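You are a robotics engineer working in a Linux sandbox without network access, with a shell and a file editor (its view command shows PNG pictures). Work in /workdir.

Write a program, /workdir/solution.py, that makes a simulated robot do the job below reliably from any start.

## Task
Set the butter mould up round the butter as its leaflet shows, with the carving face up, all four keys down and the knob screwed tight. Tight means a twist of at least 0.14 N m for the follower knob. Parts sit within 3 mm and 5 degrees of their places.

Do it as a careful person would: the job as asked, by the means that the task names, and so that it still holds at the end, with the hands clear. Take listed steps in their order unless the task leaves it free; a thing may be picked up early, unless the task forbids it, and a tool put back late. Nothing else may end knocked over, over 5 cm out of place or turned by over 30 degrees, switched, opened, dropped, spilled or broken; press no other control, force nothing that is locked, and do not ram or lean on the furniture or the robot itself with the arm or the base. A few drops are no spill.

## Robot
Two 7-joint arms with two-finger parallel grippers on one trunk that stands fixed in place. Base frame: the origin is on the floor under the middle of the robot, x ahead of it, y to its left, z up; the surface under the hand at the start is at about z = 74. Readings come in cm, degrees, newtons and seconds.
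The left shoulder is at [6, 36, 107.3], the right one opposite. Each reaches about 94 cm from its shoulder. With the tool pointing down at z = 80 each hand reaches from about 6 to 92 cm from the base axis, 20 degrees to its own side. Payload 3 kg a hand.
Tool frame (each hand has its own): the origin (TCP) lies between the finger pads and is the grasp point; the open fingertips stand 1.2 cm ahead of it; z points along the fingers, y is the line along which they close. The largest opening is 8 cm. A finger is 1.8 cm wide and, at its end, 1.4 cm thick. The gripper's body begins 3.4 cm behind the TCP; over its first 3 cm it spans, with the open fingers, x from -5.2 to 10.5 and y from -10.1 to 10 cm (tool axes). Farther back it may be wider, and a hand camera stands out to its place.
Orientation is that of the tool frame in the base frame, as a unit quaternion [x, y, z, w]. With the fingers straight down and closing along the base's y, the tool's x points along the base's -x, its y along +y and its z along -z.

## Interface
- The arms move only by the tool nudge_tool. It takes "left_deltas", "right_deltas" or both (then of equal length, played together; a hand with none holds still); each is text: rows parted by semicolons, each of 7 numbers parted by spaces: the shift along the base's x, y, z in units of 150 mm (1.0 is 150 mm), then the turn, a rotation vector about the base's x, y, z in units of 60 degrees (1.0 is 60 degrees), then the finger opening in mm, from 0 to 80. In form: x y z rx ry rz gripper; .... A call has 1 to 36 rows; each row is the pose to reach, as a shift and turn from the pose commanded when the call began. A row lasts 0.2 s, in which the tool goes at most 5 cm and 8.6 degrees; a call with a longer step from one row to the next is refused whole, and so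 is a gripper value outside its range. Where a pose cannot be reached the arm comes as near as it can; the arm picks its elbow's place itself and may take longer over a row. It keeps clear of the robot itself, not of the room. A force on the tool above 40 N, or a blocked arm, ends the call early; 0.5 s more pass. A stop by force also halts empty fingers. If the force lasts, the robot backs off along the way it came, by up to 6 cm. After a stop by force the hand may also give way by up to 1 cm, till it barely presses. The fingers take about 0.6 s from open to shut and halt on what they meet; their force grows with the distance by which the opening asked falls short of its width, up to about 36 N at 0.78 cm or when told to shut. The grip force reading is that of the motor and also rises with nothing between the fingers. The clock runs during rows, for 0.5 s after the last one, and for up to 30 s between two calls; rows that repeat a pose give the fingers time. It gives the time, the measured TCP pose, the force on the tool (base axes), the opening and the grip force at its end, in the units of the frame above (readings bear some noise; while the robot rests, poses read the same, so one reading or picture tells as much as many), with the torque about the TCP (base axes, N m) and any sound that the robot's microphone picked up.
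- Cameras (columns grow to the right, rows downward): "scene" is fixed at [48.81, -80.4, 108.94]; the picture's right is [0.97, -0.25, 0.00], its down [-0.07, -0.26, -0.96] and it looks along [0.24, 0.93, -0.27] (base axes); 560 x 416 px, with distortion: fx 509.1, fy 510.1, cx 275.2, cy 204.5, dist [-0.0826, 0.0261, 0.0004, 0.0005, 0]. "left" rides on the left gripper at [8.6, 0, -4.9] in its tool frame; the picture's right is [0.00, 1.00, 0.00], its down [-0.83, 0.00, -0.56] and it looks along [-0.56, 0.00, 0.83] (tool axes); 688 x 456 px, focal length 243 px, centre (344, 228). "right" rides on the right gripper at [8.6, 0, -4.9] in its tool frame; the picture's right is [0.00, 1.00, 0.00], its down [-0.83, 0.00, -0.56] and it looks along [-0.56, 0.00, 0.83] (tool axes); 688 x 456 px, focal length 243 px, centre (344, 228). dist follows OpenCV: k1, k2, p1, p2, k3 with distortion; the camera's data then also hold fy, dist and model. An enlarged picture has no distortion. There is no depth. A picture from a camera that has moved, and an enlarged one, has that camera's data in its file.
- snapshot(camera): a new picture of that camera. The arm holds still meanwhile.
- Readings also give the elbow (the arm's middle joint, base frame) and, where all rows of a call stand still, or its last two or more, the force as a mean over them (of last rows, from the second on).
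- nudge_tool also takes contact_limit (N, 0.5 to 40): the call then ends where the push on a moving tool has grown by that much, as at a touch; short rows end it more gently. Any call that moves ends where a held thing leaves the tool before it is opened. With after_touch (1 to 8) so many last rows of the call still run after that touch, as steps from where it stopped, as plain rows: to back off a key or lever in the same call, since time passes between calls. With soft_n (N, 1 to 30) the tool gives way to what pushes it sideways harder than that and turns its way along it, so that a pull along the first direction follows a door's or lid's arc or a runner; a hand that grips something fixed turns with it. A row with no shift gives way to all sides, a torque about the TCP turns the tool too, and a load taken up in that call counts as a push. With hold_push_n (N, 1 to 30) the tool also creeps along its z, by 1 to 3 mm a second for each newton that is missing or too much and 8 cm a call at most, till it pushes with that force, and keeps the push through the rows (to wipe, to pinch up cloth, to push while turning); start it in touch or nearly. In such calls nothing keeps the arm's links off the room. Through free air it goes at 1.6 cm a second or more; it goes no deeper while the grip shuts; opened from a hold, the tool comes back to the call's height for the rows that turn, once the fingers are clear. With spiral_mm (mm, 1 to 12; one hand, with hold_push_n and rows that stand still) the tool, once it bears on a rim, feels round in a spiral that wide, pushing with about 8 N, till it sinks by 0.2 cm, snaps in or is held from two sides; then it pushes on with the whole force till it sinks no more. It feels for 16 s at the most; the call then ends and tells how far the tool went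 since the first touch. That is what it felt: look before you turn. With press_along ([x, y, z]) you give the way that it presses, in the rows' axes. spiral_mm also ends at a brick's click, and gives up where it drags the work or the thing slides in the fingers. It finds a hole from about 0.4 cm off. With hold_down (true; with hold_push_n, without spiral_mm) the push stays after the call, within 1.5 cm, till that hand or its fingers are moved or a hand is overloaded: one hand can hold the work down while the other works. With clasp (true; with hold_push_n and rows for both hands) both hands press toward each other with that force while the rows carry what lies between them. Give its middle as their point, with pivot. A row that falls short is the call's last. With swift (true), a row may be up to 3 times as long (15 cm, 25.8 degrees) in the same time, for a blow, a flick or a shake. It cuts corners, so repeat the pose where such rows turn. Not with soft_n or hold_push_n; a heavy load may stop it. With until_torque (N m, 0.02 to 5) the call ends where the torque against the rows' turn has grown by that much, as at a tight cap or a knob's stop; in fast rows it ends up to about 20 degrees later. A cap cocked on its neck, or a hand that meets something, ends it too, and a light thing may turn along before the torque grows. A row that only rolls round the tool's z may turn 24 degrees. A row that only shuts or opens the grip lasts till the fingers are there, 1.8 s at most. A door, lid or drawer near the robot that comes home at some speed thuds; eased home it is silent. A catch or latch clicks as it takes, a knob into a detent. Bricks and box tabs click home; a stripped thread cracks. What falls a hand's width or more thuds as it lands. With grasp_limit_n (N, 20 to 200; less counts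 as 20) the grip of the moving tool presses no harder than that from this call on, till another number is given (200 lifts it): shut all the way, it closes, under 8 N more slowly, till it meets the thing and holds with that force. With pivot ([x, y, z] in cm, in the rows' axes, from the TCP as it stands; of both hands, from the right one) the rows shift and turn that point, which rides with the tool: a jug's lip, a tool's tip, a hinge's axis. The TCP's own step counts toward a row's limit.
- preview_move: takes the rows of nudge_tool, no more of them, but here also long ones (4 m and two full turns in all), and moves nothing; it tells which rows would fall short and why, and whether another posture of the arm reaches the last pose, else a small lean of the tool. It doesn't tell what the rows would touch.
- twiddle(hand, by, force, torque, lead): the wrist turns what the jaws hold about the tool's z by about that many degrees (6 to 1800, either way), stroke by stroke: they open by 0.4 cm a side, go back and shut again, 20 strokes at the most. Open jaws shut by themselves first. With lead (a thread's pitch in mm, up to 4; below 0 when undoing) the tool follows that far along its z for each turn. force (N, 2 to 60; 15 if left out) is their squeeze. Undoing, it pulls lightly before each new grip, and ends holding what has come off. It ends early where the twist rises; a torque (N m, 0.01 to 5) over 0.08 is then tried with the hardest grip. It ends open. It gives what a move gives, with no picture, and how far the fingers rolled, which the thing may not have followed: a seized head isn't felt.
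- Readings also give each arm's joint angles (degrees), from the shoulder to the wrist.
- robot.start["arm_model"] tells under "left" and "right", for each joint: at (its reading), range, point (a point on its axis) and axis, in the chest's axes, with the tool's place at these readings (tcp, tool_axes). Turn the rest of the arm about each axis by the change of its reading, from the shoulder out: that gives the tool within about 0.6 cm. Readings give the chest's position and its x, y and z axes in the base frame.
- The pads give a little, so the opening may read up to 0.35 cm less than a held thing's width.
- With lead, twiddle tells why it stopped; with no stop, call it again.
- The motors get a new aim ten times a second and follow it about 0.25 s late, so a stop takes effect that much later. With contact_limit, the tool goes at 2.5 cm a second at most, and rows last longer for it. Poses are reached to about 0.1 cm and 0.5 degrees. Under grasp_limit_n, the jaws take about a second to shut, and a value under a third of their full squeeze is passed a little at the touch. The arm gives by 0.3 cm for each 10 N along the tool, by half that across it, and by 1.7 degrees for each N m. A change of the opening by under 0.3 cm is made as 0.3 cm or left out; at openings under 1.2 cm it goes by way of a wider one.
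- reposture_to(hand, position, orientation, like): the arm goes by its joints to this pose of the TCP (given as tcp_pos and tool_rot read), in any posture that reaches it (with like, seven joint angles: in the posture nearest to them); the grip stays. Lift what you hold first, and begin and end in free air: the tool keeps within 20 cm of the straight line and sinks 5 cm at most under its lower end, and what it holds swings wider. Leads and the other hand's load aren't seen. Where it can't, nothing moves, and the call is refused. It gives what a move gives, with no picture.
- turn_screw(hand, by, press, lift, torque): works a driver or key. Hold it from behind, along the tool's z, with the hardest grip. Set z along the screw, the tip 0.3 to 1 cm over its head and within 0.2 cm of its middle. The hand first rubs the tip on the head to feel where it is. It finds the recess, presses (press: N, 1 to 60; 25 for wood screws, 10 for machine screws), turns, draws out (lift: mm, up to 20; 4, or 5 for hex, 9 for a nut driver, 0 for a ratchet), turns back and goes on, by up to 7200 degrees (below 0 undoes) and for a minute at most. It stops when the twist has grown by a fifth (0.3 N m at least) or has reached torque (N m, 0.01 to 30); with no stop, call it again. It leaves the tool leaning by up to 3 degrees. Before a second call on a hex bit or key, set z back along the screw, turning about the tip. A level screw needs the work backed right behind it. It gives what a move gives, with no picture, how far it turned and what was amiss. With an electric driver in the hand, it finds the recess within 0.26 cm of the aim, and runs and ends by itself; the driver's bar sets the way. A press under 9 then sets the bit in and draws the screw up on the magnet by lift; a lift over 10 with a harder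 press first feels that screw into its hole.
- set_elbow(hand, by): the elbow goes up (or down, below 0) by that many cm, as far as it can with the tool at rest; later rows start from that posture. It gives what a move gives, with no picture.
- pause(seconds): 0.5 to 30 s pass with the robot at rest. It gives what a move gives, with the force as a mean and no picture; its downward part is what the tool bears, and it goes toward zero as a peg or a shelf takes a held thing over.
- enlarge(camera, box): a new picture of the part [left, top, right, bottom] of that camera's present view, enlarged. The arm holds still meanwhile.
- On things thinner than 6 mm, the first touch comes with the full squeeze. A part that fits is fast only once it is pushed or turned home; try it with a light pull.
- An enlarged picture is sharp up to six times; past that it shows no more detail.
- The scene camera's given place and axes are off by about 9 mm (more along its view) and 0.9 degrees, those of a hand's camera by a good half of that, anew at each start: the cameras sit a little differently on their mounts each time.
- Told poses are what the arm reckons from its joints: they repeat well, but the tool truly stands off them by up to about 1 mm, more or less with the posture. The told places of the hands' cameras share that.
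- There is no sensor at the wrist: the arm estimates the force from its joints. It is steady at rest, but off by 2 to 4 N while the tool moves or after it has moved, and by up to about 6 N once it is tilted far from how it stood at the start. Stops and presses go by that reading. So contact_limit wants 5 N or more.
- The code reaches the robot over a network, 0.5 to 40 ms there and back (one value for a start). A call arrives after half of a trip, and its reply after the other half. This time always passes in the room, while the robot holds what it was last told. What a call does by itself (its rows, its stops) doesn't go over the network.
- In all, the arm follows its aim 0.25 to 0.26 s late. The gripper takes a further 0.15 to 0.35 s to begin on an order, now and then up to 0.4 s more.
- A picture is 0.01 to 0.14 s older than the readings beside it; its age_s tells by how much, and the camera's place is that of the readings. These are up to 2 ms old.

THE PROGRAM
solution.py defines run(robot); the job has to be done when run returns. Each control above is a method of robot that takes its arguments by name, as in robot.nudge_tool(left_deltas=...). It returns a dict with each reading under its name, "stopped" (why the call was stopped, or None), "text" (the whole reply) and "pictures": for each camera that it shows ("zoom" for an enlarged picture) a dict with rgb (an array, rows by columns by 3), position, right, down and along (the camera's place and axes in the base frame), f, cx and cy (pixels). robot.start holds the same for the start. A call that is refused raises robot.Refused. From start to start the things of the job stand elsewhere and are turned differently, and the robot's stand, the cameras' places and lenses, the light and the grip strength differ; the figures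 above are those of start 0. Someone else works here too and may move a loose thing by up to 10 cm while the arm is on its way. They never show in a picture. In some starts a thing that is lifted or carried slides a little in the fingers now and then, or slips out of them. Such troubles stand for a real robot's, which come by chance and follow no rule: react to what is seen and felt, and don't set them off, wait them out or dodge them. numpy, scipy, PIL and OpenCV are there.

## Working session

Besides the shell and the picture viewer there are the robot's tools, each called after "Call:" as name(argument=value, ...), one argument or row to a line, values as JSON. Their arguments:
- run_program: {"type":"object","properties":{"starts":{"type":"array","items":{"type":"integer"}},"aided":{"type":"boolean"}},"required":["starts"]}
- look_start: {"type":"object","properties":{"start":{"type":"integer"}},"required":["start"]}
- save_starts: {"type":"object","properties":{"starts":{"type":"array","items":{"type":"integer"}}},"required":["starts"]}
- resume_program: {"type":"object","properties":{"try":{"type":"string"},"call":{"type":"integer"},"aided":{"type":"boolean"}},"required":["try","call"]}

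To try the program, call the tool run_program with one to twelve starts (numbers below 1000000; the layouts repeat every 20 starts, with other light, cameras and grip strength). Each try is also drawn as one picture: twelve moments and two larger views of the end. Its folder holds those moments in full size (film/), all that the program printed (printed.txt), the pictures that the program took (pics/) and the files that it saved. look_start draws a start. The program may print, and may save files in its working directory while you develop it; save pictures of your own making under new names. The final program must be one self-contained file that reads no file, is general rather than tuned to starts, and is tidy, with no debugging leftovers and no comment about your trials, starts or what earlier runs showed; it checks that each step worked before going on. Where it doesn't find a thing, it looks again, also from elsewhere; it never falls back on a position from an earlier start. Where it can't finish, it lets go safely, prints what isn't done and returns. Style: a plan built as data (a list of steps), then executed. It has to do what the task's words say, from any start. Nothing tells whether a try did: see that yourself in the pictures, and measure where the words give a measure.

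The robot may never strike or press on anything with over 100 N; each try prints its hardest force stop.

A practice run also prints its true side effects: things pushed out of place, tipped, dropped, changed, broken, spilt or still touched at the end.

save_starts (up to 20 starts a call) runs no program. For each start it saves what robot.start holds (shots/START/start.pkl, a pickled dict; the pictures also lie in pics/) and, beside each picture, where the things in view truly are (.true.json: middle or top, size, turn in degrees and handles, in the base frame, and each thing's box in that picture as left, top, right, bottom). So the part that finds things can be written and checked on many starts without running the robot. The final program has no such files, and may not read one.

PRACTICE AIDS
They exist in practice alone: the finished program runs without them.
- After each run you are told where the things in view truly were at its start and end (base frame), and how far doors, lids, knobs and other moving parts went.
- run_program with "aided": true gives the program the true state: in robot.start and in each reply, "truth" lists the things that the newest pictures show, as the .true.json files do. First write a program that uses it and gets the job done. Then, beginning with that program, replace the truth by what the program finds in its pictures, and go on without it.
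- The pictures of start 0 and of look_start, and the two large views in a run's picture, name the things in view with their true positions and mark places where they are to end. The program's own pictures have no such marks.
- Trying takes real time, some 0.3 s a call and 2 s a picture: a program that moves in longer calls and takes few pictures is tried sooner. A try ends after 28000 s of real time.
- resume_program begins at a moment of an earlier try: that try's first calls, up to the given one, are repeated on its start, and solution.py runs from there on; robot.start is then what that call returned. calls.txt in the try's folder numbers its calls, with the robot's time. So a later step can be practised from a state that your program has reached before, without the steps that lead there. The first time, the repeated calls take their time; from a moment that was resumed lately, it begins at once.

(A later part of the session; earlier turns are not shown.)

Call:
run_program(
  starts=[0,1,2,3,4,5,6,7,8,9],
  aided=true,
)

```text
start 0: the program crashed; ended at 19 s after 13 calls; force stops 0; side effects: none; picture: runs/007_start0/film.png
truly, at the start (base frame, cm): mould sole middle [74.6, -0.9, 75.4], turned -90.0 degrees; mould end middle [65.7, 34.4, 78.5], turned -91.0 degrees; mould side middle [77.6, 25.3, 78.0], turned -91.0 degrees; mould end middle [65.6, 28.4, 78.5], turned -91.0 degrees; mould side middle [83.1, 25.2, 78.0], turned -91.0 degrees; mould key middle [71.1, 21.8, 77.2], turned -91.0 degrees; mould key middle [71.0, 15.8, 77.2], turned -91.0 degrees; mould key middle [66.1, 21.9, 77.2], turned -91.0 degrees; mould key middle [66.0, 15.9, 77.2], turned -91.0 degrees; carved print plate middle [71.3, -25.4, 75.8], turned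 -89.0 degrees; butter block middle [79.2, -21.8, 77.4], turned -93.0 degrees; mould follower middle [56.5, -28.2, 76.8], turned -39.0 degrees; follower knob middle [60.2, 16.2, 77.6], turned 74.0 degrees; mould rack middle [71.1, 25.3, 74.9], turned -91.0 degrees; mould parts board middle [71.3, -25.4, 74.6], turned -89.0 degrees
truly, at the end (base frame, cm): mould sole middle [74.6, -0.9, 75.4], turned -90.0 degrees; mould end middle [65.7, 34.4, 78.5], turned -91.0 degrees; mould side middle [77.6, 25.3, 78.0], turned -91.0 degrees; mould end middle [65.6, 28.4, 78.5], turned -91.0 degrees; mould side middle [83.1, 25.2, 78.0], turned -91.0 degrees; mould key middle [71.1, 21.8, 77.2], turned -91.0 degrees; mould key middle [71.0, 15.8, 77.2], turned -91.0 degrees; mould key middle [66.1, 21.9, 77.2], turned -91.0 degrees; mould key middle [66.0, 15.9, 77.2], turned -91.0 degrees; carved print plate middle [71.3, -25.4, 75.8], turned -89.0 degrees; butter block middle [79.2, -21.8, 77.4], turned -93.0 degrees; mould follower middle [56.5, -28.2, 76.8], turned -39.0 degrees; follower knob middle [60.2, 16.2, 77.6], turned 74.0 degrees; mould rack middle [71.1, 25.3, 74.9], turned -91.0 degrees; mould parts board middle [71.3, -25.4, 74.6], turned -89.0 degrees; striped shirt middle [72.2, 54.6, 77.0], its own corners (two of the hem, then the upper outer ends) [[73.3, 51.4, 74.9], [74.0, 54.0, 74.1], [80.8, 60.4, 74.1], [62.2, 51.9, 74.2]], the middle of its top edge [70.5, 58.9, 74.2], 21% lying open
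 left t 1.6 at [ 65.35  27.06 112.69] miss [-0.06  0.06 -0.03 -0.11  0.17  0.01] F [0.4, -1.4, -0.6] T [0.1, 0.08, -0.23] gap 7.99 0.0 J [5.8, 15.7, 2.6, 87.5, 1.2, 88.8, 8.2] [62.11 88.84  7.74] []
 right t 3.1 at [ 65.44 -27.03 112.79] miss [ 0.03 -0.03  0.07  0.11  0.06 -0.01] F [-1.9, 2.6, -1.3] T [-0.32, -0.45, 0.01] gap 7.99 0.0 J [9.0, 15.8, -1.2, 87.2, 2.0, 89.0, 7.5] [62.21 88.91  7.74] []
True (68.13173967777665, np.float64(70.39998750090501), np.float64(0.0))
 left t 5.4 at [72.97  0.   97.95] miss [ 0.03  0.    0.09 -0.11  0.03  0.16] F [0.4, -0.1, -0.3] T [-0.02, 0.15, -0.09] gap 7.99 0.2 J [22.0, 45.8, 10.1, 63.9, -7.5, 70.9, 3.4] [68.16 70.51  0.08] []
True (57.09244090498353, np.float64(39.34963690738404), np.float64(-46.57514443497911))
 left t 9.0 at [65.04 -2.68 95.55] miss [ 0.02  0.03 -0.01  0.07  0.29 -0.03] F [-1.3, 1.5, -2.6] T [0.06, -0.34, -0.17] gap 7.99 0.0 J [27.5, 28.7, 10.6, 101.0, -47.4, 42.2, -44.2] [ 57.14  39.53 -47.09] []
False (44.21655169601485, np.float64(18.51038059111978), np.float64(0.0))
 left t 12.8 at [62.89  5.38 93.24] miss [-0.02 -0.01 -0.02 -0.02 -0.23  0.07] F [-3.4, 0.0, -3.4] T [-0.03, -0.6, 0.12] gap 7.99 0.0 J [7.6, 25.6, 14.1, 110.6, -126.7, -1.3, -63.2] [44.18 18.89 -0.19] []
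Traceback (most recent call last):
  File "solution.py", line 792, in run
    h.go(viewpoint(np.array([66,40*h.side,74.]),46,0,10,0))
    ~~~~^^^^^^^^^^^^^^^^^^^^^^^^^^^^^^^^^^^^^^^^^^^^^^^^^^^
  File "solution.py", line 736, in go
    raise Trouble(f"the {self.name} hand did not get where it was sent")
<run_path>.Trouble: the left hand did not get where it was sent

start 1: the program crashed; ended at 19 s after 13 calls; force stops 0; side effects: none; picture: runs/007_start1/film.png
truly, at the start (base frame, cm): mould sole middle [65.7, -5.8, 75.4], turned 96.0 degrees; mould end middle [64.9, 32.1, 78.5], turned -87.0 degrees; mould side middle [77.3, 23.6, 78.0], turned -87.0 degrees; mould end middle [65.2, 26.1, 78.5], turned -87.0 degrees; mould side middle [82.8, 23.9, 78.0], turned -87.0 degrees; mould key middle [71.0, 19.8, 77.2], turned -87.0 degrees; mould key middle [71.2, 13.8, 77.2], turned -87.0 degrees; mould key middle [66.0, 19.6, 77.2], turned -87.0 degrees; mould key middle [66.2, 13.6, 77.2], turned -87.0 degrees; carved print plate middle [71.0, -31.0, 75.8], turned -90.0 degrees; butter block middle [88.3, -29.5, 76.7], turned -90.0 degrees; mould follower middle [56.7, -34.7, 76.8], turned 110.0 degrees; follower knob middle [51.4, 16.8, 75.8], turned 152.0 degrees; mould rack middle [70.8, 23.3, 74.9], turned -87.0 degrees; mould parts board middle [71.0, -31.0, 74.6], turned -90.0 degrees; striped shirt middle [72.2, 49.6, 77.0], its own corners (two of the hem, then the upper outer ends) [[73.3, 46.4, 74.9], [74.0, 49.0, 74.1], [80.8, 55.4, 74.1], [62.2, 46.9, 74.2]], the middle of its top edge [70.5, 53.9, 74.2], 21% lying open
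truly, at the end (base frame, cm): mould sole middle [65.7, -5.8, 75.4], turned 96.0 degrees; mould end middle [64.9, 32.1, 78.5], turned -87.0 degrees; mould side middle [77.3, 23.6, 78.0], turned -87.0 degrees; mould end middle [65.2, 26.1, 78.5], turned -87.0 degrees; mould side middle [82.8, 23.9, 78.0], turned -87.0 degrees; mould key middle [71.0, 19.8, 77.2], turned -87.0 degrees; mould key middle [71.2, 13.8, 77.2], turned -87.0 degrees; mould key middle [66.0, 19.6, 77.2], turned -87.0 degrees; mould key middle [66.2, 13.6, 77.2], turned -87.0 degrees; carved print plate middle [71.0, -31.0, 75.8], turned -90.0 degrees; butter block middle [88.3, -29.5, 76.7], turned -90.0 degrees; mould follower middle [56.7, -34.7, 76.8], turned 110.0 degrees; follower knob middle [51.4, 16.8, 75.8], turned 152.0 degrees; mould rack middle [70.8, 23.3, 74.9], turned -87.0 degrees; mould parts board middle [71.0, -31.0, 74.6], turned -90.0 degrees; striped shirt middle [72.2, 49.6, 77.0], its own corners (two of the hem, then the upper outer ends) [[73.3, 46.4, 74.9], [74.0, 49.0, 74.1], [80.8, 55.4, 74.1], [62.2, 46.9, 74.2]], the middle of its top edge [70.5, 53.9, 74.2], 21% lying open
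 left t 1.5 at [ 65.41  27.   112.69] miss [ 0.    0.   -0.03  0.11 -0.07 -0.01] F [-0.4, -0.6, -1.6] T [0.23, 0.13, 0.14] gap 8.01 0.2 J [3.5, 15.7, 5.4, 87.6, 0.3, 88.7, 8.8] [62.09 88.6   7.88] []
 right t 3.0 at [ 65.42 -27.04 112.69] miss [ 0.01 -0.04 -0.03 -0.02 -0.18 -0.23] F [0.5, 1.6, -0.6] T [-0.01, -0.11, 0.17] gap 8.01 0.0 J [7.6, 15.5, 0.5, 87.8, 1.6, 88.4, 8.1] [62.06 88.42  8.02] []
True (63.1866897958955, np.float64(62.35726841545049), np.float64(0.0))
 left t 5.6 at [64.15 -4.78 97.83] miss [-0.   -0.06 -0.03 -0.11  0.03 -0.02] F [0.5, -0.5, 1.4] T [0.09, 0.2, 0.12] gap 8.01 0.0 J [22.7, 34.6, 15.8, 83.9, -9.9, 62.8, 5.4] [63.2  62.31 -0.06] []
True (52.45109317373501, np.float64(36.61392770758031), np.float64(-41.81587050820019))
 left t 9.2 at [55.97 -6.47 95.61] miss [ 0.    0.01  0.05  0.17 -0.1  -0.09] F [0.0, -0.6, 2.7] T [0.18, 0.38, 0.24] gap 8.01 0.0 J [28.4, 21.5, 16.7, 112.4, -52.4, 40.4, -38.5] [ 52.46  36.76 -41.81] []
True (39.23720797156583, np.float64(22.964068476134262), np.float64(0.0))
 left t 12.9 at [54.8   1.82 93.28] miss [-0.03  0.01  0.02  0.19 -0.15 -0.05] F [-0.7, -0.3, 2.8] T [0.27, 0.3, 0.17] gap 8.01 0.1 J [5.2, 19.6, 24.0, 119.4, -140.2, 1.3, -50.5] [39.21 22.97  0.02] []
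Traceback (most recent call last):
  File "solution.py", line 792, in run
    h.go(viewpoint(np.array([66,40*h.side,74.]),46,0,10,0))
    ~~~~^^^^^^^^^^^^^^^^^^^^^^^^^^^^^^^^^^^^^^^^^^^^^^^^^^^
  File "solution.py", line 736, in go
    raise Trouble(f"the {self.name} hand did not get where it was sent")
<run_path>.Trouble: the left hand did not get where it was sent

start 2: the program crashed; ended at 19 s after 13 calls; force stops 0; side effects: none; picture: runs/007_start2/film.png
truly, at the start (base frame, cm): mould sole middle [74.1, -0.3, 75.4], turned -100.0 degrees; mould end middle [66.6, 37.2, 78.5], turned -92.0 degrees; mould side middle [78.3, 27.8, 78.0], turned -92.0 degrees; mould end middle [66.4, 31.2, 78.5], turned -92.0 degrees; mould side middle [83.8, 27.6, 78.0], turned -92.0 degrees; mould key middle [71.6, 24.5, 77.2], turned -92.0 degrees; mould key middle [71.5, 18.5, 77.2], turned -92.0 degrees; mould key middle [66.6, 24.7, 77.2], turned -92.0 degrees; mould key middle [66.5, 18.7, 77.2], turned -92.0 degrees; carved print plate middle [69.1, -35.7, 75.8], turned -27.0 degrees; butter block middle [87.9, -25.2, 76.8], turned 91.0 degrees; mould follower middle [52.5, -29.9, 76.4], turned -11.0 degrees; follower knob middle [59.7, 19.0, 77.6], turned -74.0 degrees; mould parts board middle [71.4, -27.5, 74.6], turned -88.0 degrees; mould rack middle [71.8, 28.0, 74.9], turned -92.0 degrees
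truly, at the end (base frame, cm): mould sole middle [74.1, -0.3, 75.4], turned -100.0 degrees; mould end middle [66.6, 37.2, 78.5], turned -92.0 degrees; mould side middle [78.3, 27.8, 78.0], turned -92.0 degrees; mould end middle [66.4, 31.2, 78.5], turned -92.0 degrees; mould side middle [83.8, 27.6, 78.0], turned -92.0 degrees; mould key middle [71.6, 24.5, 77.2], turned -92.0 degrees; mould key middle [71.5, 18.5, 77.2], turned -92.0 degrees; mould key middle [66.6, 24.7, 77.2], turned -92.0 degrees; mould key middle [66.5, 18.7, 77.2], turned -92.0 degrees; carved print plate middle [69.1, -35.7, 75.8], turned -27.0 degrees; butter block middle [87.9, -25.2, 76.8], turned 91.0 degrees; mould follower middle [52.5, -29.9, 76.4], turned -11.0 degrees; follower knob middle [59.7, 19.0, 77.6], turned -74.0 degrees; mould rack middle [71.8, 28.0, 74.9], turned -92.0 degrees; mould parts board middle [71.4, -27.5, 74.6], turned -88.0 degrees; striped shirt middle [72.1, 54.6, 77.0], its own corners (two of the hem, then the upper outer ends) [[73.3, 51.4, 74.9], [74.0, 54.0, 74.1], [80.8, 60.4, 74.1], [62.2, 51.9, 74.2]], the middle of its top edge [70.5, 59.0, 74.2], 21% lying open
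 left t 1.3 at [ 65.46  27.03 112.69] miss [ 0.05  0.03 -0.03 -0.14 -0.18 -0.22] F [1.0, 0.4, -2.2] T [-0.06, 0.29, 0.0] gap 8.0 0.1 J [5.3, 15.6, 3.1, 87.7, 0.9, 88.6, 8.1] [62.1  88.44  7.53] []
 right t 3.0 at [ 65.35 -26.96 112.73] miss [-0.06  0.04  0.01  0.13 -0.07  0.1 ] F [-0.4, -0.7, 1.1] T [0.03, 0.28, -0.12] gap 8.0 0.1 J [6.2, 15.4, 2.1, 88.0, 1.2, 88.4, 8.1] [62.07 88.57  7.72] []
True (67.43100399222642, np.float64(68.98972432926591), np.float64(-2.842170943040401e-14))
 left t 5.4 at [72.46  0.53 97.81] miss [ 0.03 -0.06 -0.05 -0.19  0.17 -0.19] F [-0.5, 3.3, -1.6] T [-0.17, 0.08, -0.11] gap 8.0 0.0 J [21.1, 44.0, 10.6, 67.4, -7.7, 69.4, 3.3] [67.49 69.13 -0.31] []
True (56.43520436144692, np.float64(38.90202342287128), np.float64(-45.875443298375416))
 left t 9.0 at [64.58 -2.21 95.61] miss [ 0.06 -0.06  0.05  0.08 -0.1   0.03] F [-0.7, 3.0, 0.4] T [-0.01, -0.02, -0.26] gap 8.0 0.1 J [27.0, 27.6, 11.0, 102.7, -48.3, 41.9, -43.1] [ 56.52  39.06 -45.81] []
False (43.513959337614544, np.float64(19.17192191285216), np.float64(0.0))
 left t 12.8 at [62.45  5.91 93.25] miss [ 0.06 -0.03 -0.01  0.01 -0.09 -0.15] F [-2.3, 1.6, 2.3] T [-0.11, 0.15, 0.19] gap 8.0 0.1 J [6.4, 24.8, 15.1, 111.6, -128.9, -1.2, -61.2] [43.58 19.24 -0.05] []
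Traceback (most recent call last):
  File "solution.py", line 792, in run
    h.go(viewpoint(np.array([66,40*h.side,74.]),46,0,10,0))
    ~~~~^^^^^^^^^^^^^^^^^^^^^^^^^^^^^^^^^^^^^^^^^^^^^^^^^^^
  File "solution.py", line 736, in go
    raise Trouble(f"the {self.name} hand did not get where it was sent")
<run_path>.Trouble: the left hand did not get where it was sent

start 3: the program crashed; ended at 20 s after 13 calls; force stops 0; side effects: none; picture: runs/007_start3/film.png
truly, at the start (base frame, cm): mould sole middle [64.2, -6.3, 75.4], turned 147.0 degrees; mould end middle [62.4, 33.7, 78.5], turned -93.0 degrees; mould side middle [73.9, 24.1, 78.0], turned -93.0 degrees; mould end middle [62.1, 27.7, 78.5], turned -93.0 degrees; mould side middle [79.4, 23.8, 78.0], turned -93.0 degrees; mould key middle [67.3, 20.9, 77.2], turned -93.0 degrees; mould key middle [66.9, 15.0, 77.2], turned -93.0 degrees; mould key middle [62.3, 21.2, 77.2], turned -93.0 degrees; mould key middle [62.0, 15.2, 77.2], turned -93.0 degrees; carved print plate middle [66.0, -32.1, 75.8], turned -91.0 degrees; butter block middle [78.3, -40.2, 77.4], turned -90.0 degrees; mould follower middle [47.5, -34.8, 76.4], turned 168.0 degrees; follower knob middle [44.9, 16.3, 75.7], turned 127.0 degrees; mould rack middle [67.5, 24.4, 74.9], turned -93.0 degrees; mould parts board middle [66.0, -32.1, 74.6], turned -91.0 degrees; striped shirt middle [67.1, 49.6, 77.0], its own corners (two of the hem, then the upper outer ends) [[68.3, 46.4, 74.9], [69.0, 49.0, 74.1], [75.8, 55.4, 74.1], [57.2, 46.9, 74.2]], the middle of its top edge [65.5, 54.0, 74.2], 21% lying open
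truly, at the end (base frame, cm): mould sole middle [64.2, -6.3, 75.4], turned 147.0 degrees; mould end middle [62.4, 33.7, 78.5], turned -93.0 degrees; mould side middle [73.9, 24.1, 78.0], turned -93.0 degrees; mould end middle [62.1, 27.7, 78.5], turned -93.0 degrees; mould side middle [79.4, 23.8, 78.0], turned -93.0 degrees; mould key middle [67.3, 20.9, 77.2], turned -93.0 degrees; mould key middle [66.9, 15.0, 77.2], turned -93.0 degrees; mould key middle [62.3, 21.2, 77.2], turned -93.0 degrees; mould key middle [62.0, 15.2, 77.2], turned -93.0 degrees; carved print plate middle [66.0, -32.1, 75.8], turned -91.0 degrees; butter block middle [78.3, -40.2, 77.4], turned -90.0 degrees; mould follower middle [47.5, -34.8, 76.4], turned 168.0 degrees; follower knob middle [44.9, 16.3, 75.7], turned 127.0 degrees; mould rack middle [67.5, 24.4, 74.9], turned -93.0 degrees; mould parts board middle [66.0, -32.1, 74.6], turned -91.0 degrees; striped shirt middle [67.1, 49.6, 77.0], its own corners (two of the hem, then the upper outer ends) [[68.3, 46.4, 74.9], [69.0, 49.0, 74.1], [75.8, 55.4, 74.1], [57.2, 46.9, 74.2]], the middle of its top edge [65.5, 54.0, 74.2], 21% lying open
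 left t 1.7 at [ 65.45  26.99 112.68] miss [ 0.04 -0.01 -0.04 -0.01 -0.07 -0.11] F [-0.2, 0.7, 0.0] T [-0.02, 0.03, 0.09] gap 8.01 0.2 J [3.1, 15.7, 5.8, 87.6, 0.2, 88.6, 8.7] [62.12 88.59  7.74] []
 right t 3.3 at [ 65.39 -26.96 112.71] miss [-0.02  0.04 -0.01  0.01  0.06  0.11] F [0.4, -0.7, 1.2] T [0.02, 0.04, 0.22] gap 8.01 0.2 J [9.4, 15.7, -1.5, 87.5, 2.0, 88.7, 7.5] [62.13 88.76  7.75] []
True (62.28160028326873, np.float64(61.196536155778816), np.float64(0.0))
 left t 5.9 at [62.67 -5.24 97.87] miss [-0.   -0.05  0.01  0.    0.   -0.2 ] F [-0.5, 0.5, 0.8] T [-0.06, -0.02, 0.02] gap 8.01 0.1 J [22.7, 32.8, 16.7, 86.9, -10.2, 61.7, 5.6] [62.31 61.24 -0.16] []
True (51.603840896560044, np.float64(36.19264121783889), np.float64(-40.966110229181595))
 left t 9.5 at [54.47 -6.81 95.53] miss [ 0.01 -0.   -0.03 -0.12 -0.23 -0.12] F [-0.9, 0.3, 0.9] T [-0.01, 0.06, -0.22] gap 8.01 0.1 J [28.3, 20.3, 17.7, 114.5, -53.2, 39.8, -37.5] [ 51.54  35.88 -40.57] []
True (38.328871420565726, np.float64(23.75860171533536), np.float64(2.842170943040401e-14))
 left t 13.4 at [53.51  1.45 93.23] miss [ 0.04 -0.05 -0.03  0.11  0.    0.01] F [-0.6, -0.2, 0.4] T [0.03, -0.07, 0.01] gap 8.01 0.0 J [5.1, 18.6, 25.3, 120.7, -142.7, 1.6, -47.7] [38.41 23.63  0.16] []
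Traceback (most recent call last):
  File "solution.py", line 792, in run
    h.go(viewpoint(np.array([66,40*h.side,74.]),46,0,10,0))
    ~~~~^^^^^^^^^^^^^^^^^^^^^^^^^^^^^^^^^^^^^^^^^^^^^^^^^^^
  File "solution.py", line 736, in go
    raise Trouble(f"the {self.name} hand did not get where it was sent")
<run_path>.Trouble: the left hand did not get where it was sent

start 4: the program crashed; ended at 19 s after 13 calls; force stops 0; side effects: none; picture: runs/007_start4/film.png
truly, at the start (base frame, cm): mould sole middle [69.1, -0.3, 75.4], turned -86.0 degrees; mould end middle [62.7, 38.7, 78.5], turned -99.0 degrees; mould side middle [73.2, 28.0, 78.0], turned -99.0 degrees; mould end middle [61.8, 32.8, 78.5], turned -99.0 degrees; mould side middle [78.6, 27.1, 78.0], turned -99.0 degrees; mould key middle [66.2, 25.5, 77.2], turned -99.0 degrees; mould key middle [65.3, 19.6, 77.2], turned -99.0 degrees; mould key middle [61.3, 26.3, 77.2], turned -99.0 degrees; mould key middle [60.4, 20.3, 77.2], turned -99.0 degrees; carved print plate middle [67.7, -22.3, 75.8], turned 93.0 degrees; butter block middle [78.1, -30.5, 77.4], turned 77.0 degrees; mould follower middle [54.5, -31.3, 76.8], turned -122.0 degrees; follower knob middle [49.5, 34.3, 75.7], turned -153.0 degrees; mould parts board middle [66.4, -25.5, 74.6], turned -88.0 degrees; mould rack middle [66.8, 28.9, 74.9], turned -99.0 degrees; striped shirt middle [67.2, 54.6, 77.0], its own corners (two of the hem, then the upper outer ends) [[68.3, 51.4, 74.9], [69.0, 54.0, 74.1], [75.8, 60.4, 74.1], [57.2, 51.9, 74.2]], the middle of its top edge [65.5, 58.9, 74.2], 21% lying open
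truly, at the end (base frame, cm): mould sole middle [69.1, -0.3, 75.4], turned -86.0 degrees; mould end middle [62.7, 38.7, 78.5], turned -99.0 degrees; mould side middle [73.2, 28.0, 78.0], turned -99.0 degrees; mould end middle [61.8, 32.8, 78.5], turned -99.0 degrees; mould side middle [78.6, 27.1, 78.0], turned -99.0 degrees; mould key middle [66.2, 25.5, 77.2], turned -99.0 degrees; mould key middle [65.3, 19.6, 77.2], turned -99.0 degrees; mould key middle [61.3, 26.3, 77.2], turned -99.0 degrees; mould key middle [60.4, 20.3, 77.2], turned -99.0 degrees; carved print plate middle [67.7, -22.3, 75.8], turned 93.0 degrees; butter block middle [78.1, -30.5, 77.4], turned 77.0 degrees; mould follower middle [54.5, -31.3, 76.8], turned -122.0 degrees; follower knob middle [49.5, 34.3, 75.7], turned -153.0 degrees; mould rack middle [66.8, 28.9, 74.9], turned -99.0 degrees; mould parts board middle [66.4, -25.5, 74.6], turned -88.0 degrees; striped shirt middle [67.2, 54.6, 77.0], its own corners (two of the hem, then the upper outer ends) [[68.3, 51.4, 74.9], [69.0, 54.0, 74.1], [75.8, 60.4, 74.1], [57.2, 51.9, 74.2]], the middle of its top edge [65.5, 58.9, 74.2], 21% lying open
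 left t 1.4 at [ 65.36  27.05 112.73] miss [-0.05  0.05  0.01 -0.22  0.06  0.14] F [-0.3, -1.2, -0.4] T [0.29, -0.13, -0.03] gap 8.0 0.0 J [4.2, 15.6, 4.4, 87.6, 0.8, 88.7, 8.5] [62.11 88.73  7.81] []
 right t 3.1 at [ 65.34 -26.98 112.73] miss [-0.07  0.02  0.01  0.24 -0.07  0.09] F [1.7, 1.1, -1.0] T [-0.02, 0.2, 0.04] gap 8.0 0.0 J [9.6, 15.4, -1.9, 87.9, 2.4, 88.5, 7.2] [62.06 88.56  7.64] []
True (63.12667897167068, np.float64(62.2787482822253), np.float64(-2.842170943040401e-14))
 left t 5.3 at [67.45  0.65 97.83] miss [-0.01  0.01 -0.03  0.33 -0.09  0.01] F [-0.4, -1.8, -0.6] T [0.18, -0.22, 0.1] gap 8.0 0.1 J [19.9, 34.2, 12.9, 84.1, -8.4, 62.7, 4.6] [63.14 62.37  0.26] []
True (52.39482339392878, np.float64(36.58570490224899), np.float64(-41.75988547325545))
 left t 8.9 at [59.47 -1.85 95.54] miss [ 0.   -0.01 -0.02 -0.19 -0.12  0.11] F [0.3, -1.7, -1.4] T [0.12, -0.13, 0.1] gap 8.0 0.1 J [25.9, 21.2, 13.8, 112.7, -51.1, 39.6, -38.9] [ 52.36  36.39 -41.4 ] []
True (39.17677125102284, np.float64(23.016226590621052), np.float64(0.0))
 left t 12.7 at [57.61  6.33 93.28] miss [ 0.01  0.01  0.02 -0.25 -0.09 -0.18] F [0.5, -1.7, 0.3] T [0.12, 0.06, 0.29] gap 8.0 0.1 J [0.5, 19.6, 23.9, 119.0, -142.8, 1.1, -47.5] [39.19 23.23 -0.52] []
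Traceback (most recent call last):
  File "solution.py", line 792, in run
    h.go(viewpoint(np.array([66,40*h.side,74.]),46,0,10,0))
    ~~~~^^^^^^^^^^^^^^^^^^^^^^^^^^^^^^^^^^^^^^^^^^^^^^^^^^^
  File "solution.py", line 736, in go
    raise Trouble(f"the {self.name} hand did not get where it was sent")
<run_path>.Trouble: the left hand did not get where it was sent

start 5: the program crashed; ended at 19 s after 13 calls; force stops 0; side effects: none; picture: runs/007_start5/film.png
truly, at the start (base frame, cm): mould sole middle [72.1, -8.1, 75.4], turned -88.0 degrees; mould end middle [65.5, 31.0, 78.5], turned -90.0 degrees; mould side middle [77.5, 22.0, 78.0], turned -90.0 degrees; mould end middle [65.5, 25.0, 78.5], turned -90.0 degrees; mould side middle [83.0, 22.0, 78.0], turned -90.0 degrees; mould key middle [71.0, 18.5, 77.2], turned -90.0 degrees; mould key middle [71.0, 12.5, 77.2], turned -90.0 degrees; mould key middle [66.0, 18.5, 77.2], turned -90.0 degrees; mould key middle [66.0, 12.5, 77.2], turned -90.0 degrees; carved print plate middle [73.4, -36.3, 75.8], turned -81.0 degrees; butter block middle [83.2, -34.7, 77.4], turned -81.0 degrees; mould follower middle [54.1, -31.1, 76.4], turned 34.0 degrees; follower knob middle [52.0, 16.8, 75.7], turned -127.0 degrees; mould rack middle [71.0, 22.0, 74.9], turned -90.0 degrees; striped shirt middle [72.2, 49.6, 77.0], its own corners (two of the hem, then the upper outer ends) [[73.3, 46.4, 74.9], [74.0, 49.0, 74.1], [80.8, 55.4, 74.1], [62.2, 46.9, 74.2]], the middle of its top edge [70.5, 53.9, 74.2], 21% lying open; mould parts board middle [73.4, -36.3, 74.6], turned -81.0 degrees
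truly, at the end (base frame, cm): mould sole middle [72.1, -8.1, 75.4], turned -88.0 degrees; mould end middle [65.5, 31.0, 78.5], turned -90.0 degrees; mould side middle [77.5, 22.0, 78.0], turned -90.0 degrees; mould end middle [65.5, 25.0, 78.5], turned -90.0 degrees; mould side middle [83.0, 22.0, 78.0], turned -90.0 degrees; mould key middle [71.0, 18.5, 77.2], turned -90.0 degrees; mould key middle [71.0, 12.5, 77.2], turned -90.0 degrees; mould key middle [66.0, 18.5, 77.2], turned -90.0 degrees; mould key middle [66.0, 12.5, 77.2], turned -90.0 degrees; carved print plate middle [73.4, -36.3, 75.8], turned -81.0 degrees; butter block middle [83.2, -34.7, 77.4], turned -81.0 degrees; mould follower middle [54.1, -31.1, 76.4], turned 34.0 degrees; follower knob middle [52.0, 16.8, 75.7], turned -127.0 degrees; mould rack middle [71.0, 22.0, 74.9], turned -90.0 degrees; mould parts board middle [73.4, -36.3, 74.6], turned -81.0 degrees; striped shirt middle [72.2, 49.6, 77.0], its own corners (two of the hem, then the upper outer ends) [[73.3, 46.4, 74.9], [74.0, 49.0, 74.1], [80.8, 55.4, 74.1], [62.2, 46.9, 74.2]], the middle of its top edge [70.5, 53.9, 74.2], 21% lying open
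 left t 1.6 at [ 65.34  27.05 112.68] miss [-0.07  0.05 -0.04 -0.2  -0.07  0.25] F [-1.1, 1.0, 0.4] T [-0.13, -0.16, -0.18] gap 7.99 0.1 J [5.6, 15.5, 2.7, 87.9, 1.2, 88.4, 8.4] [62.02 88.46  7.9 ] []
 right t 2.9 at [ 65.38 -26.98 112.79] miss [-0.03  0.02  0.07  0.14  0.29  0.22] F [-2.1, 0.1, -0.6] T [-0.07, -0.11, -0.12] gap 7.99 0.0 J [4.3, 15.9, 4.4, 87.1, 0.7, 89.2, 8.4] [62.27 89.21  7.59] []
True (69.67840124779984, np.float64(74.09337227479365), np.float64(0.0))
 left t 5.5 at [70.48 -7.   97.88] miss [-0.05  0.05  0.02  0.03  0.11 -0.02] F [0.9, 1.4, 0.0] T [-0.02, 0.14, -0.08] gap 7.99 0.1 J [27.3, 50.8, 11.7, 55.6, -9.3, 74.5, 3.6] [69.66 74.17 -0.05] []
True (58.546705215608455, np.float64(40.39342969522986), np.float64(-48.122532804546665))
 left t 9.1 at [62.39 -8.89 95.53] miss [ 0.    0.11 -0.03  0.17 -0.12 -0.01] F [-0.3, 0.9, -0.4] T [-0.04, -0.21, -0.02] gap 7.99 0.0 J [32.0, 31.3, 12.0, 97.1, -48.0, 43.9, -44.9] [ 58.49  40.4  -47.95] []
False (45.773540471308074, np.float64(17.048077874777082), np.float64(2.842170943040401e-14))
 left t 12.9 at [61.07 -0.8  93.27] miss [ 0.01 -0.06  0.01  0.06  0.02 -0.27] F [0.0, 0.4, 0.7] T [0.03, -0.05, -0.1] gap 7.99 0.0 J [15.0, 27.5, 11.4, 108.4, -118.2, -2.5, -71.8] [45.82 16.91  0.12] []
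Traceback (most recent call last):
  File "solution.py", line 792, in run
    h.go(viewpoint(np.array([66,40*h.side,74.]),46,0,10,0))
    ~~~~^^^^^^^^^^^^^^^^^^^^^^^^^^^^^^^^^^^^^^^^^^^^^^^^^^^
  File "solution.py", line 736, in go
    raise Trouble(f"the {self.name} hand did not get where it was sent")
<run_path>.Trouble: the left hand did not get where it was sent

start 6: the program crashed; ended at 21 s after 13 calls; force stops 0; side effects: none; picture: runs/007_start6/film.png
truly, at the start (base frame, cm): mould sole middle [70.0, 4.6, 75.4], turned -85.0 degrees; mould end middle [60.3, 42.1, 78.5], turned -87.0 degrees; mould side middle [72.8, 33.8, 78.0], turned -87.0 degrees; mould end middle [60.6, 36.1, 78.5], turned -87.0 degrees; mould side middle [78.3, 34.1, 78.0], turned -87.0 degrees; mould key middle [66.5, 29.9, 77.2], turned -87.0 degrees; mould key middle [66.8, 23.9, 77.2], turned -87.0 degrees; mould key middle [61.5, 29.7, 77.2], turned -87.0 degrees; mould key middle [61.8, 23.7, 77.2], turned -87.0 degrees; carved print plate middle [65.7, -20.9, 75.8], turned -93.0 degrees; butter block middle [82.7, -27.4, 76.7], turned 88.0 degrees; mould follower middle [47.9, -19.3, 76.4], turned -60.0 degrees; follower knob middle [46.6, 30.7, 75.7], turned -29.0 degrees; mould parts board middle [65.7, -20.9, 74.6], turned -93.0 degrees; mould rack middle [66.3, 33.4, 74.9], turned -87.0 degrees; striped shirt middle [67.1, 59.6, 77.0], its own corners (two of the hem, then the upper outer ends) [[68.3, 56.4, 74.9], [69.0, 59.0, 74.1], [75.8, 65.4, 74.1], [57.2, 56.9, 74.2]], the middle of its top edge [65.5, 64.0, 74.2], 21% lying open
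truly, at the end (base frame, cm): mould sole middle [70.0, 4.6, 75.4], turned -85.0 degrees; mould end middle [60.3, 42.1, 78.5], turned -87.0 degrees; mould side middle [72.8, 33.8, 78.0], turned -87.0 degrees; mould end middle [60.6, 36.1, 78.5], turned -87.0 degrees; mould side middle [78.3, 34.1, 78.0], turned -87.0 degrees; mould key middle [66.5, 29.9, 77.2], turned -87.0 degrees; mould key middle [66.8, 23.9, 77.2], turned -87.0 degrees; mould key middle [61.5, 29.7, 77.2], turned -87.0 degrees; mould key middle [61.8, 23.7, 77.2], turned -87.0 degrees; carved print plate middle [65.7, -20.9, 75.8], turned -93.0 degrees; butter block middle [82.7, -27.4, 76.7], turned 88.0 degrees; mould follower middle [47.9, -19.3, 76.4], turned -60.0 degrees; follower knob middle [46.6, 30.7, 75.7], turned -29.0 degrees; mould rack middle [66.3, 33.4, 74.9], turned -87.0 degrees; mould parts board middle [65.7, -20.9, 74.6], turned -93.0 degrees; mould leaflet middle [96.0, 10.0, 87.3], turned -99.0 degrees
 left t 1.6 at [ 65.35  27.   112.71] miss [-0.06  0.   -0.01  0.25 -0.18  0.2 ] F [-1.3, 0.2, -1.1] T [0.05, -0.19, 0.12] gap 7.99 0.0 J [4.3, 15.5, 4.4, 87.8, 0.5, 88.4, 8.8] [62.05 88.46  8.16] []
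 right t 3.0 at [ 65.37 -27.04 112.68] miss [-0.04 -0.04 -0.04  0.35 -0.07  0.08] F [0.0, -0.5, -0.8] T [0.13, 0.03, -0.01] gap 7.99 0.1 J [7.4, 15.4, 0.6, 87.9, 1.7, 88.4, 7.6] [62.06 88.49  7.54] []
True (61.65399057415261, np.float64(60.44606530690684), np.float64(0.0))
 left t 5.8 at [68.31  5.47 97.89] miss [ 0.01  0.04  0.03  0.    0.   -0.  ] F [0.2, -1.3, -0.7] T [0.18, 0.0, 0.05] gap 7.99 0.0 J [16.5, 31.0, 11.8, 89.0, -6.9, 60.8, 3.9] [61.65 60.47 -0.03] []
True (51.014178244602164, np.float64(35.92700958401785), np.float64(-40.40038159590193))
 left t 10.1 at [60.54  2.42 95.59] miss [ 0.05 -0.01  0.03 -0.12 -0.08  0.03] F [0.9, -1.5, -0.9] T [0.39, 0.18, 0.17] gap 7.99 0.1 J [23.1, 18.8, 12.6, 115.9, -51.0, 38.3, -38.2] [ 51.02  35.81 -40.31] []
True (37.693582485026646, np.float64(24.283038998452476), np.float64(0.0))
 left t 13.8 at [58.12 10.44 93.29] miss [ 0.04 -0.    0.03  0.12 -0.16  0.13] F [0.9, -3.1, 1.3] T [0.63, 0.18, 0.34] gap 7.99 0.0 J [-2.4, 17.2, 23.3, 121.5, -146.9, 1.4, -42.2] [37.79 24.2   1.01] []
Traceback (most recent call last):
  File "solution.py", line 792, in run
    h.go(viewpoint(np.array([66,40*h.side,74.]),46,0,10,0))
    ~~~~^^^^^^^^^^^^^^^^^^^^^^^^^^^^^^^^^^^^^^^^^^^^^^^^^^^
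  File "solution.py", line 736, in go
    raise Trouble(f"the {self.name} hand did not get where it was sent")
<run_path>.Trouble: the left hand did not get where it was sent

start 7: the program crashed; ended at 19 s after 15 calls; force stops 0; side effects: none; picture: runs/007_start7/film.png
truly, at the start (base frame, cm): mould sole middle [79.4, -5.7, 75.4], turned -13.0 degrees; mould end middle [70.2, 30.7, 78.5], turned -89.0 degrees; mould side middle [82.2, 21.8, 78.0], turned -89.0 degrees; mould end middle [70.2, 24.7, 78.5], turned -89.0 degrees; mould side middle [87.7, 21.8, 78.0], turned -89.0 degrees; mould key middle [75.8, 18.2, 77.2], turned -89.0 degrees; mould key middle [75.8, 12.2, 77.2], turned -89.0 degrees; mould key middle [70.8, 18.2, 77.2], turned -89.0 degrees; mould key middle [70.8, 12.2, 77.2], turned -89.0 degrees; carved print plate middle [75.0, -33.8, 75.8], turned -83.0 degrees; butter block middle [86.8, -34.4, 77.4], turned 119.0 degrees; mould follower middle [58.8, -30.3, 76.5], turned 41.0 degrees; follower knob middle [62.9, 17.1, 77.6], turned 86.0 degrees; mould rack middle [75.7, 21.7, 74.9], turned -89.0 degrees; mould parts board middle [75.9, -31.1, 74.6], turned -89.0 degrees; striped shirt middle [77.2, 49.6, 77.0], its own corners (two of the hem, then the upper outer ends) [[78.3, 46.4, 74.9], [79.0, 49.0, 74.1], [85.8, 55.4, 74.1], [67.2, 46.8, 74.2]], the middle of its top edge [75.5, 53.9, 74.2], 21% lying open
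truly, at the end (base frame, cm): mould sole middle [79.4, -5.7, 75.4], turned -13.0 degrees; mould end middle [70.2, 30.7, 78.5], turned -89.0 degrees; mould side middle [82.2, 21.8, 78.0], turned -89.0 degrees; mould end middle [70.2, 24.7, 78.5], turned -89.0 degrees; mould side middle [87.7, 21.8, 78.0], turned -89.0 degrees; mould key middle [75.8, 18.2, 77.2], turned -89.0 degrees; mould key middle [75.8, 12.2, 77.2], turned -89.0 degrees; mould key middle [70.8, 18.2, 77.2], turned -89.0 degrees; mould key middle [70.8, 12.2, 77.2], turned -89.0 degrees; carved print plate middle [75.0, -33.8, 75.8], turned -83.0 degrees; butter block middle [86.8, -34.4, 77.4], turned 119.0 degrees; mould follower middle [58.8, -30.3, 76.5], turned 41.0 degrees; follower knob middle [62.9, 17.1, 77.6], turned 86.0 degrees; mould rack middle [75.7, 21.7, 74.9], turned -89.0 degrees; mould parts board middle [75.9, -31.1, 74.6], turned -89.0 degrees; striped shirt middle [77.2, 49.6, 77.0], its own corners (two of the hem, then the upper outer ends) [[78.3, 46.4, 74.9], [79.0, 49.0, 74.1], [85.8, 55.4, 74.1], [67.2, 46.8, 74.2]], the middle of its top edge [75.5, 53.9, 74.2], 21% lying open
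 left t 1.6 at [ 65.38  27.05 112.75] miss [-0.03  0.05  0.03 -0.13 -0.41 -0.1 ] F [1.1, 0.8, 0.9] T [0.09, 0.11, -0.28] gap 8.0 0.1 J [5.1, 15.3, 3.3, 88.0, 0.9, 88.1, 8.2] [61.94 88.12  7.66] []
 right t 2.9 at [ 65.4  -27.04 112.76] miss [-0.01 -0.04  0.04 -0.13  0.05 -0.1 ] F [-1.0, 1.1, 0.7] T [-0.06, -0.26, -0.15] gap 8.0 0.0 J [4.6, 15.7, 4.0, 87.5, 0.6, 88.8, 8.6] [62.16 88.85  7.95] []
False (74.56527559065479, np.float64(86.58627486737446), np.float64(-2.842170943040401e-14))
the left hand did not get where it was sent
 left t 7.0 at [76.   -0.67 99.7 ] miss [0. 0. 0. 0. 0. 0.] F [1.5, 1.8, 1.2] T [0.02, 0.25, -0.09] gap 8.0 0.2 J [24.8, 64.3, 9.0, 27.9, -7.3, 89.4, 3.0] [71.93 88.82  1.3 ] ['left hand out of reach, approached as far as the arm can: row 1 (row 1: the arm is stretched; short by 2.4 cm and 2.0 degrees)']
True (63.152926429078676, np.float64(44.4809089212848), np.float64(-53.24431476788476))
 left t 10.8 at [69.79 -7.27 95.53] miss [ 0.01  0.02 -0.03 -0.38 -0.22  0.18] F [2.0, 1.0, -0.2] T [0.21, 0.28, -0.1] gap 8.0 0.1 J [35.1, 39.1, 3.5, 84.1, -39.7, 44.9, -51.8] [ 63.06  43.99 -52.74] []
False (50.69157928836643, np.float64(12.162884191607638), np.float64(0.0))
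 left t 14.7 at [67.87  0.83 93.29] miss [ 0.01 -0.03  0.03 -0.2   0.1   0.17] F [2.5, 1.9, -0.4] T [0.15, 0.1, -0.16] gap 8.0 0.0 J [23.9, 32.7, -3.7, 104.6, -82.5, -7.8, -102.4] [50.71 12.13  0.44] []
Traceback (most recent call last):
  File "solution.py", line 792, in run
    h.go(viewpoint(np.array([66,40*h.side,74.]),46,0,10,0))
    ~~~~^^^^^^^^^^^^^^^^^^^^^^^^^^^^^^^^^^^^^^^^^^^^^^^^^^^
  File "solution.py", line 736, in go
    raise Trouble(f"the {self.name} hand did not get where it was sent")
<run_path>.Trouble: the left hand did not get where it was sent

start 8: the program crashed; ended at 20 s after 13 calls; force stops 0; side effects: none; picture: runs/007_start8/film.png
truly, at the start (base frame, cm): mould sole middle [67.6, -1.6, 75.4], turned -87.0 degrees; mould end middle [60.6, 35.1, 78.5], turned -92.0 degrees; mould side middle [72.2, 25.6, 78.0], turned -92.0 degrees; mould end middle [60.4, 29.1, 78.5], turned -92.0 degrees; mould side middle [77.7, 25.4, 78.0], turned -92.0 degrees; mould key middle [65.6, 22.4, 77.2], turned -92.0 degrees; mould key middle [65.3, 16.4, 77.2], turned -92.0 degrees; mould key middle [60.6, 22.6, 77.2], turned -92.0 degrees; mould key middle [60.3, 16.6, 77.2], turned -92.0 degrees; carved print plate middle [67.7, -35.9, 75.8], turned 80.0 degrees; butter block middle [78.8, -28.6, 77.4], turned 94.0 degrees; mould follower middle [52.2, -30.2, 76.8], turned -115.0 degrees; follower knob middle [45.8, 24.6, 75.6], turned -160.0 degrees; mould parts board middle [67.1, -28.3, 74.6], turned -85.0 degrees; mould rack middle [65.7, 25.9, 74.9], turned -92.0 degrees; striped shirt middle [67.2, 54.6, 77.0], its own corners (two of the hem, then the upper outer ends) [[68.3, 51.4, 74.9], [69.0, 54.0, 74.1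], [75.8, 60.4, 74.1], [57.2, 51.9, 74.2]], the middle of its top edge [65.5, 58.9, 74.2], 21% lying open
truly, at the end (base frame, cm): mould sole middle [67.6, -1.6, 75.4], turned -87.0 degrees; mould end middle [60.6, 35.1, 78.5], turned -92.0 degrees; mould side middle [72.2, 25.6, 78.0], turned -92.0 degrees; mould end middle [60.4, 29.1, 78.5], turned -92.0 degrees; mould side middle [77.7, 25.4, 78.0], turned -92.0 degrees; mould key middle [65.6, 22.4, 77.2], turned -92.0 degrees; mould key middle [65.3, 16.4, 77.2], turned -92.0 degrees; mould key middle [60.6, 22.6, 77.2], turned -92.0 degrees; mould key middle [60.3, 16.6, 77.2], turned -92.0 degrees; carved print plate middle [67.7, -35.9, 75.8], turned 80.0 degrees; butter block middle [78.8, -28.6, 77.4], turned 94.0 degrees; mould follower middle [52.2, -30.2, 76.8], turned -115.0 degrees; follower knob middle [45.8, 24.6, 75.6], turned -160.0 degrees; mould rack middle [65.7, 25.9, 74.9], turned -92.0 degrees; mould parts board middle [67.1, -28.3, 74.6], turned -85.0 degrees; striped shirt middle [67.2, 54.6, 77.0], its own corners (two of the hem, then the upper outer ends) [[68.3, 51.4, 74.9], [69.0, 54.0, 74.1], [75.8, 60.4, 74.1], [57.2, 51.9, 74.2]], the middle of its top edge [65.5, 58.9, 74.2], 21% lying open
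 left t 2.0 at [ 65.32  27.08 112.71] miss [-0.09  0.08 -0.01  0.35  0.05  0.08] F [-0.9, -0.3, 3.1] T [0.05, -0.13, 0.0] gap 8.01 0.1 J [3.7, 15.6, 5.1, 87.7, 0.2, 88.7, 8.8] [62.09 88.76  8.02] []
 right t 3.2 at [ 65.41 -27.04 112.71] miss [ 0.   -0.04 -0.01  0.14  0.17  0.22] F [0.3, 0.5, -1.2] T [-0.16, 0.1, -0.09] gap 8.01 0.0 J [6.3, 15.8, 2.0, 87.4, 1.2, 88.9, 7.9] [62.21 88.95  7.53] []
True (62.49915416440404, np.float64(61.47640978241713), np.float64(-2.842170943040401e-14))
 left t 5.8 at [65.95 -0.7  97.87] miss [-0.04 -0.08  0.01 -0.06 -0.22 -0.04] F [-0.5, 0.5, 1.9] T [0.11, -0.03, 0.07] gap 8.01 0.0 J [20.1, 32.9, 14.3, 86.5, -8.9, 61.6, 5.0] [62.43 61.14  0.08] []
True (51.80646812609763, np.float64(36.297132094884866), np.float64(-41.17716634991751))
 left t 9.4 at [57.95 -2.88 95.62] miss [ 0.02  0.01  0.06  0.   -0.12  0.08] F [0.0, 2.6, 3.3] T [-0.24, 0.28, -0.21] gap 8.01 0.0 J [26.1, 20.4, 15.2, 113.9, -51.8, 39.8, -38.3] [ 51.81  36.36 -40.99] []
True (38.54478281333618, np.float64(23.559099469019856), np.float64(-5.684341886080802e-14))
 left t 13.2 at [56.28  5.39 93.28] miss [ 0.01  0.08  0.02 -0.38 -0.11 -0.3 ] F [0.3, 2.6, 2.8] T [0.0, 0.22, -0.19] gap 8.01 0.0 J [0.2, 18.9, 25.7, 120.2, -145.1, 1.4, -45.4] [38.69 23.59 -1.74] []
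Traceback (most recent call last):
  File "solution.py", line 792, in run
    h.go(viewpoint(np.array([66,40*h.side,74.]),46,0,10,0))
    ~~~~^^^^^^^^^^^^^^^^^^^^^^^^^^^^^^^^^^^^^^^^^^^^^^^^^^^
  File "solution.py", line 736, in go
    raise Trouble(f"the {self.name} hand did not get where it was sent")
<run_path>.Trouble: the left hand did not get where it was sent

start 9: the program crashed; ended at 19 s after 13 calls; force stops 0; side effects: none; picture: runs/007_start9/film.png
truly, at the start (base frame, cm): mould sole middle [76.8, -2.7, 75.4], turned -91.0 degrees; mould end middle [71.3, 36.7, 78.5], turned -94.0 degrees; mould side middle [82.7, 26.9, 78.0], turned -94.0 degrees; mould end middle [70.9, 30.7, 78.5], turned -94.0 degrees; mould side middle [88.1, 26.5, 78.0], turned -94.0 degrees; mould key middle [75.9, 23.8, 77.2], turned -94.0 degrees; mould key middle [75.5, 17.8, 77.2], turned -94.0 degrees; mould key middle [70.9, 24.2, 77.2], turned -94.0 degrees; mould key middle [70.5, 18.2, 77.2], turned -94.0 degrees; carved print plate middle [76.9, -34.5, 75.8], turned -102.0 degrees; butter block middle [87.7, -20.0, 77.4], turned -8.0 degrees; mould follower middle [59.1, -24.9, 76.5], turned 54.0 degrees; follower knob middle [64.7, 25.3, 77.6], turned -79.0 degrees; mould parts board middle [75.9, -26.6, 74.6], turned -92.0 degrees
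truly, at the end (base frame, cm): mould sole middle [76.8, -2.7, 75.4], turned -91.0 degrees; mould end middle [71.3, 36.7, 78.5], turned -94.0 degrees; mould side middle [82.7, 26.9, 78.0], turned -94.0 degrees; mould end middle [70.9, 30.7, 78.5], turned -94.0 degrees; mould side middle [88.1, 26.5, 78.0], turned -94.0 degrees; mould key middle [75.9, 23.8, 77.2], turned -94.0 degrees; mould key middle [75.5, 17.8, 77.2], turned -94.0 degrees; mould key middle [70.9, 24.2, 77.2], turned -94.0 degrees; mould key middle [70.5, 18.2, 77.2], turned -94.0 degrees; carved print plate middle [76.9, -34.5, 75.8], turned -102.0 degrees; butter block middle [87.7, -20.0, 77.4], turned -8.0 degrees; mould follower middle [59.1, -24.9, 76.5], turned 54.0 degrees; follower knob middle [64.7, 25.3, 77.6], turned -79.0 degrees; mould rack middle [76.2, 27.3, 74.9], turned -94.0 degrees; mould parts board middle [75.9, -26.6, 74.6], turned -92.0 degrees
 left t 3.4 at [ 65.39  27.   112.74] miss [-0.02  0.    0.02  0.25  0.06  0.2 ] F [0.4, -1.2, 0.3] T [0.06, -0.11, 0.0] gap 7.99 0.0 J [-21.1, 18.5, 34.9, 87.2, -7.9, 89.4, 14.6] [62.16 88.84  8.16] []
 right t 4.5 at [ 65.38 -26.97 112.83] miss [-0.03  0.03  0.11 -0.1  -0.07  0.13] F [-0.2, -0.2, -0.1] T [-0.1, -0.12, -0.08] gap 7.99 0.0 J [6.2, 15.6, 2.3, 87.5, 1.0, 88.7, 8.2] [62.15 88.78  7.8 ] []
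True (70.89402845210198, np.float64(78.12023102523209), np.float64(-2.842170943040401e-14))
 left t 7.0 at [75.1  -1.85 97.82] miss [-0.04 -0.06 -0.04  0.14  0.08 -0.04] F [1.0, -0.9, -1.5] T [-0.03, 0.01, -0.02] gap 7.99 0.2 J [15.1, 59.3, 31.1, 45.0, -26.7, 81.1, 8.2] [70.93 78.4   0.05] []
True (59.69189421763753, np.float64(41.28200232143471), np.float64(-49.35356443950772))
 left t 10.6 at [67.18 -4.42 95.6 ] miss [-0.02  0.03  0.04  0.29 -0.02 -0.15] F [-0.4, 1.1, -1.2] T [-0.15, -0.25, 0.04] gap 7.99 0.0 J [10.4, 37.6, 33.6, 92.7, -61.4, 52.3, -40.6] [ 59.69  41.47 -49.47] []
False (46.999850487657696, np.float64(15.88212712835083), np.float64(0.0))
 left t 14.4 at [65.13  3.61 93.27] miss [-0.03 -0.06  0.01  0.   -0.13 -0.16] F [-0.9, -1.2, -0.1] T [-0.06, -0.28, 0.36] gap 7.99 0.1 J [-10.1, 32.5, 34.0, 110.5, -108.7, 6.6, -90.0] [46.99 16.04 -0.05] []
Traceback (most recent call last):
  File "solution.py", line 792, in run
    h.go(viewpoint(np.array([66,40*h.side,74.]),46,0,10,0))
    ~~~~^^^^^^^^^^^^^^^^^^^^^^^^^^^^^^^^^^^^^^^^^^^^^^^^^^^
  File "solution.py", line 736, in go
    raise Trouble(f"the {self.name} hand did not get where it was sent")
<run_path>.Trouble: the left hand did not get where it was sent
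```

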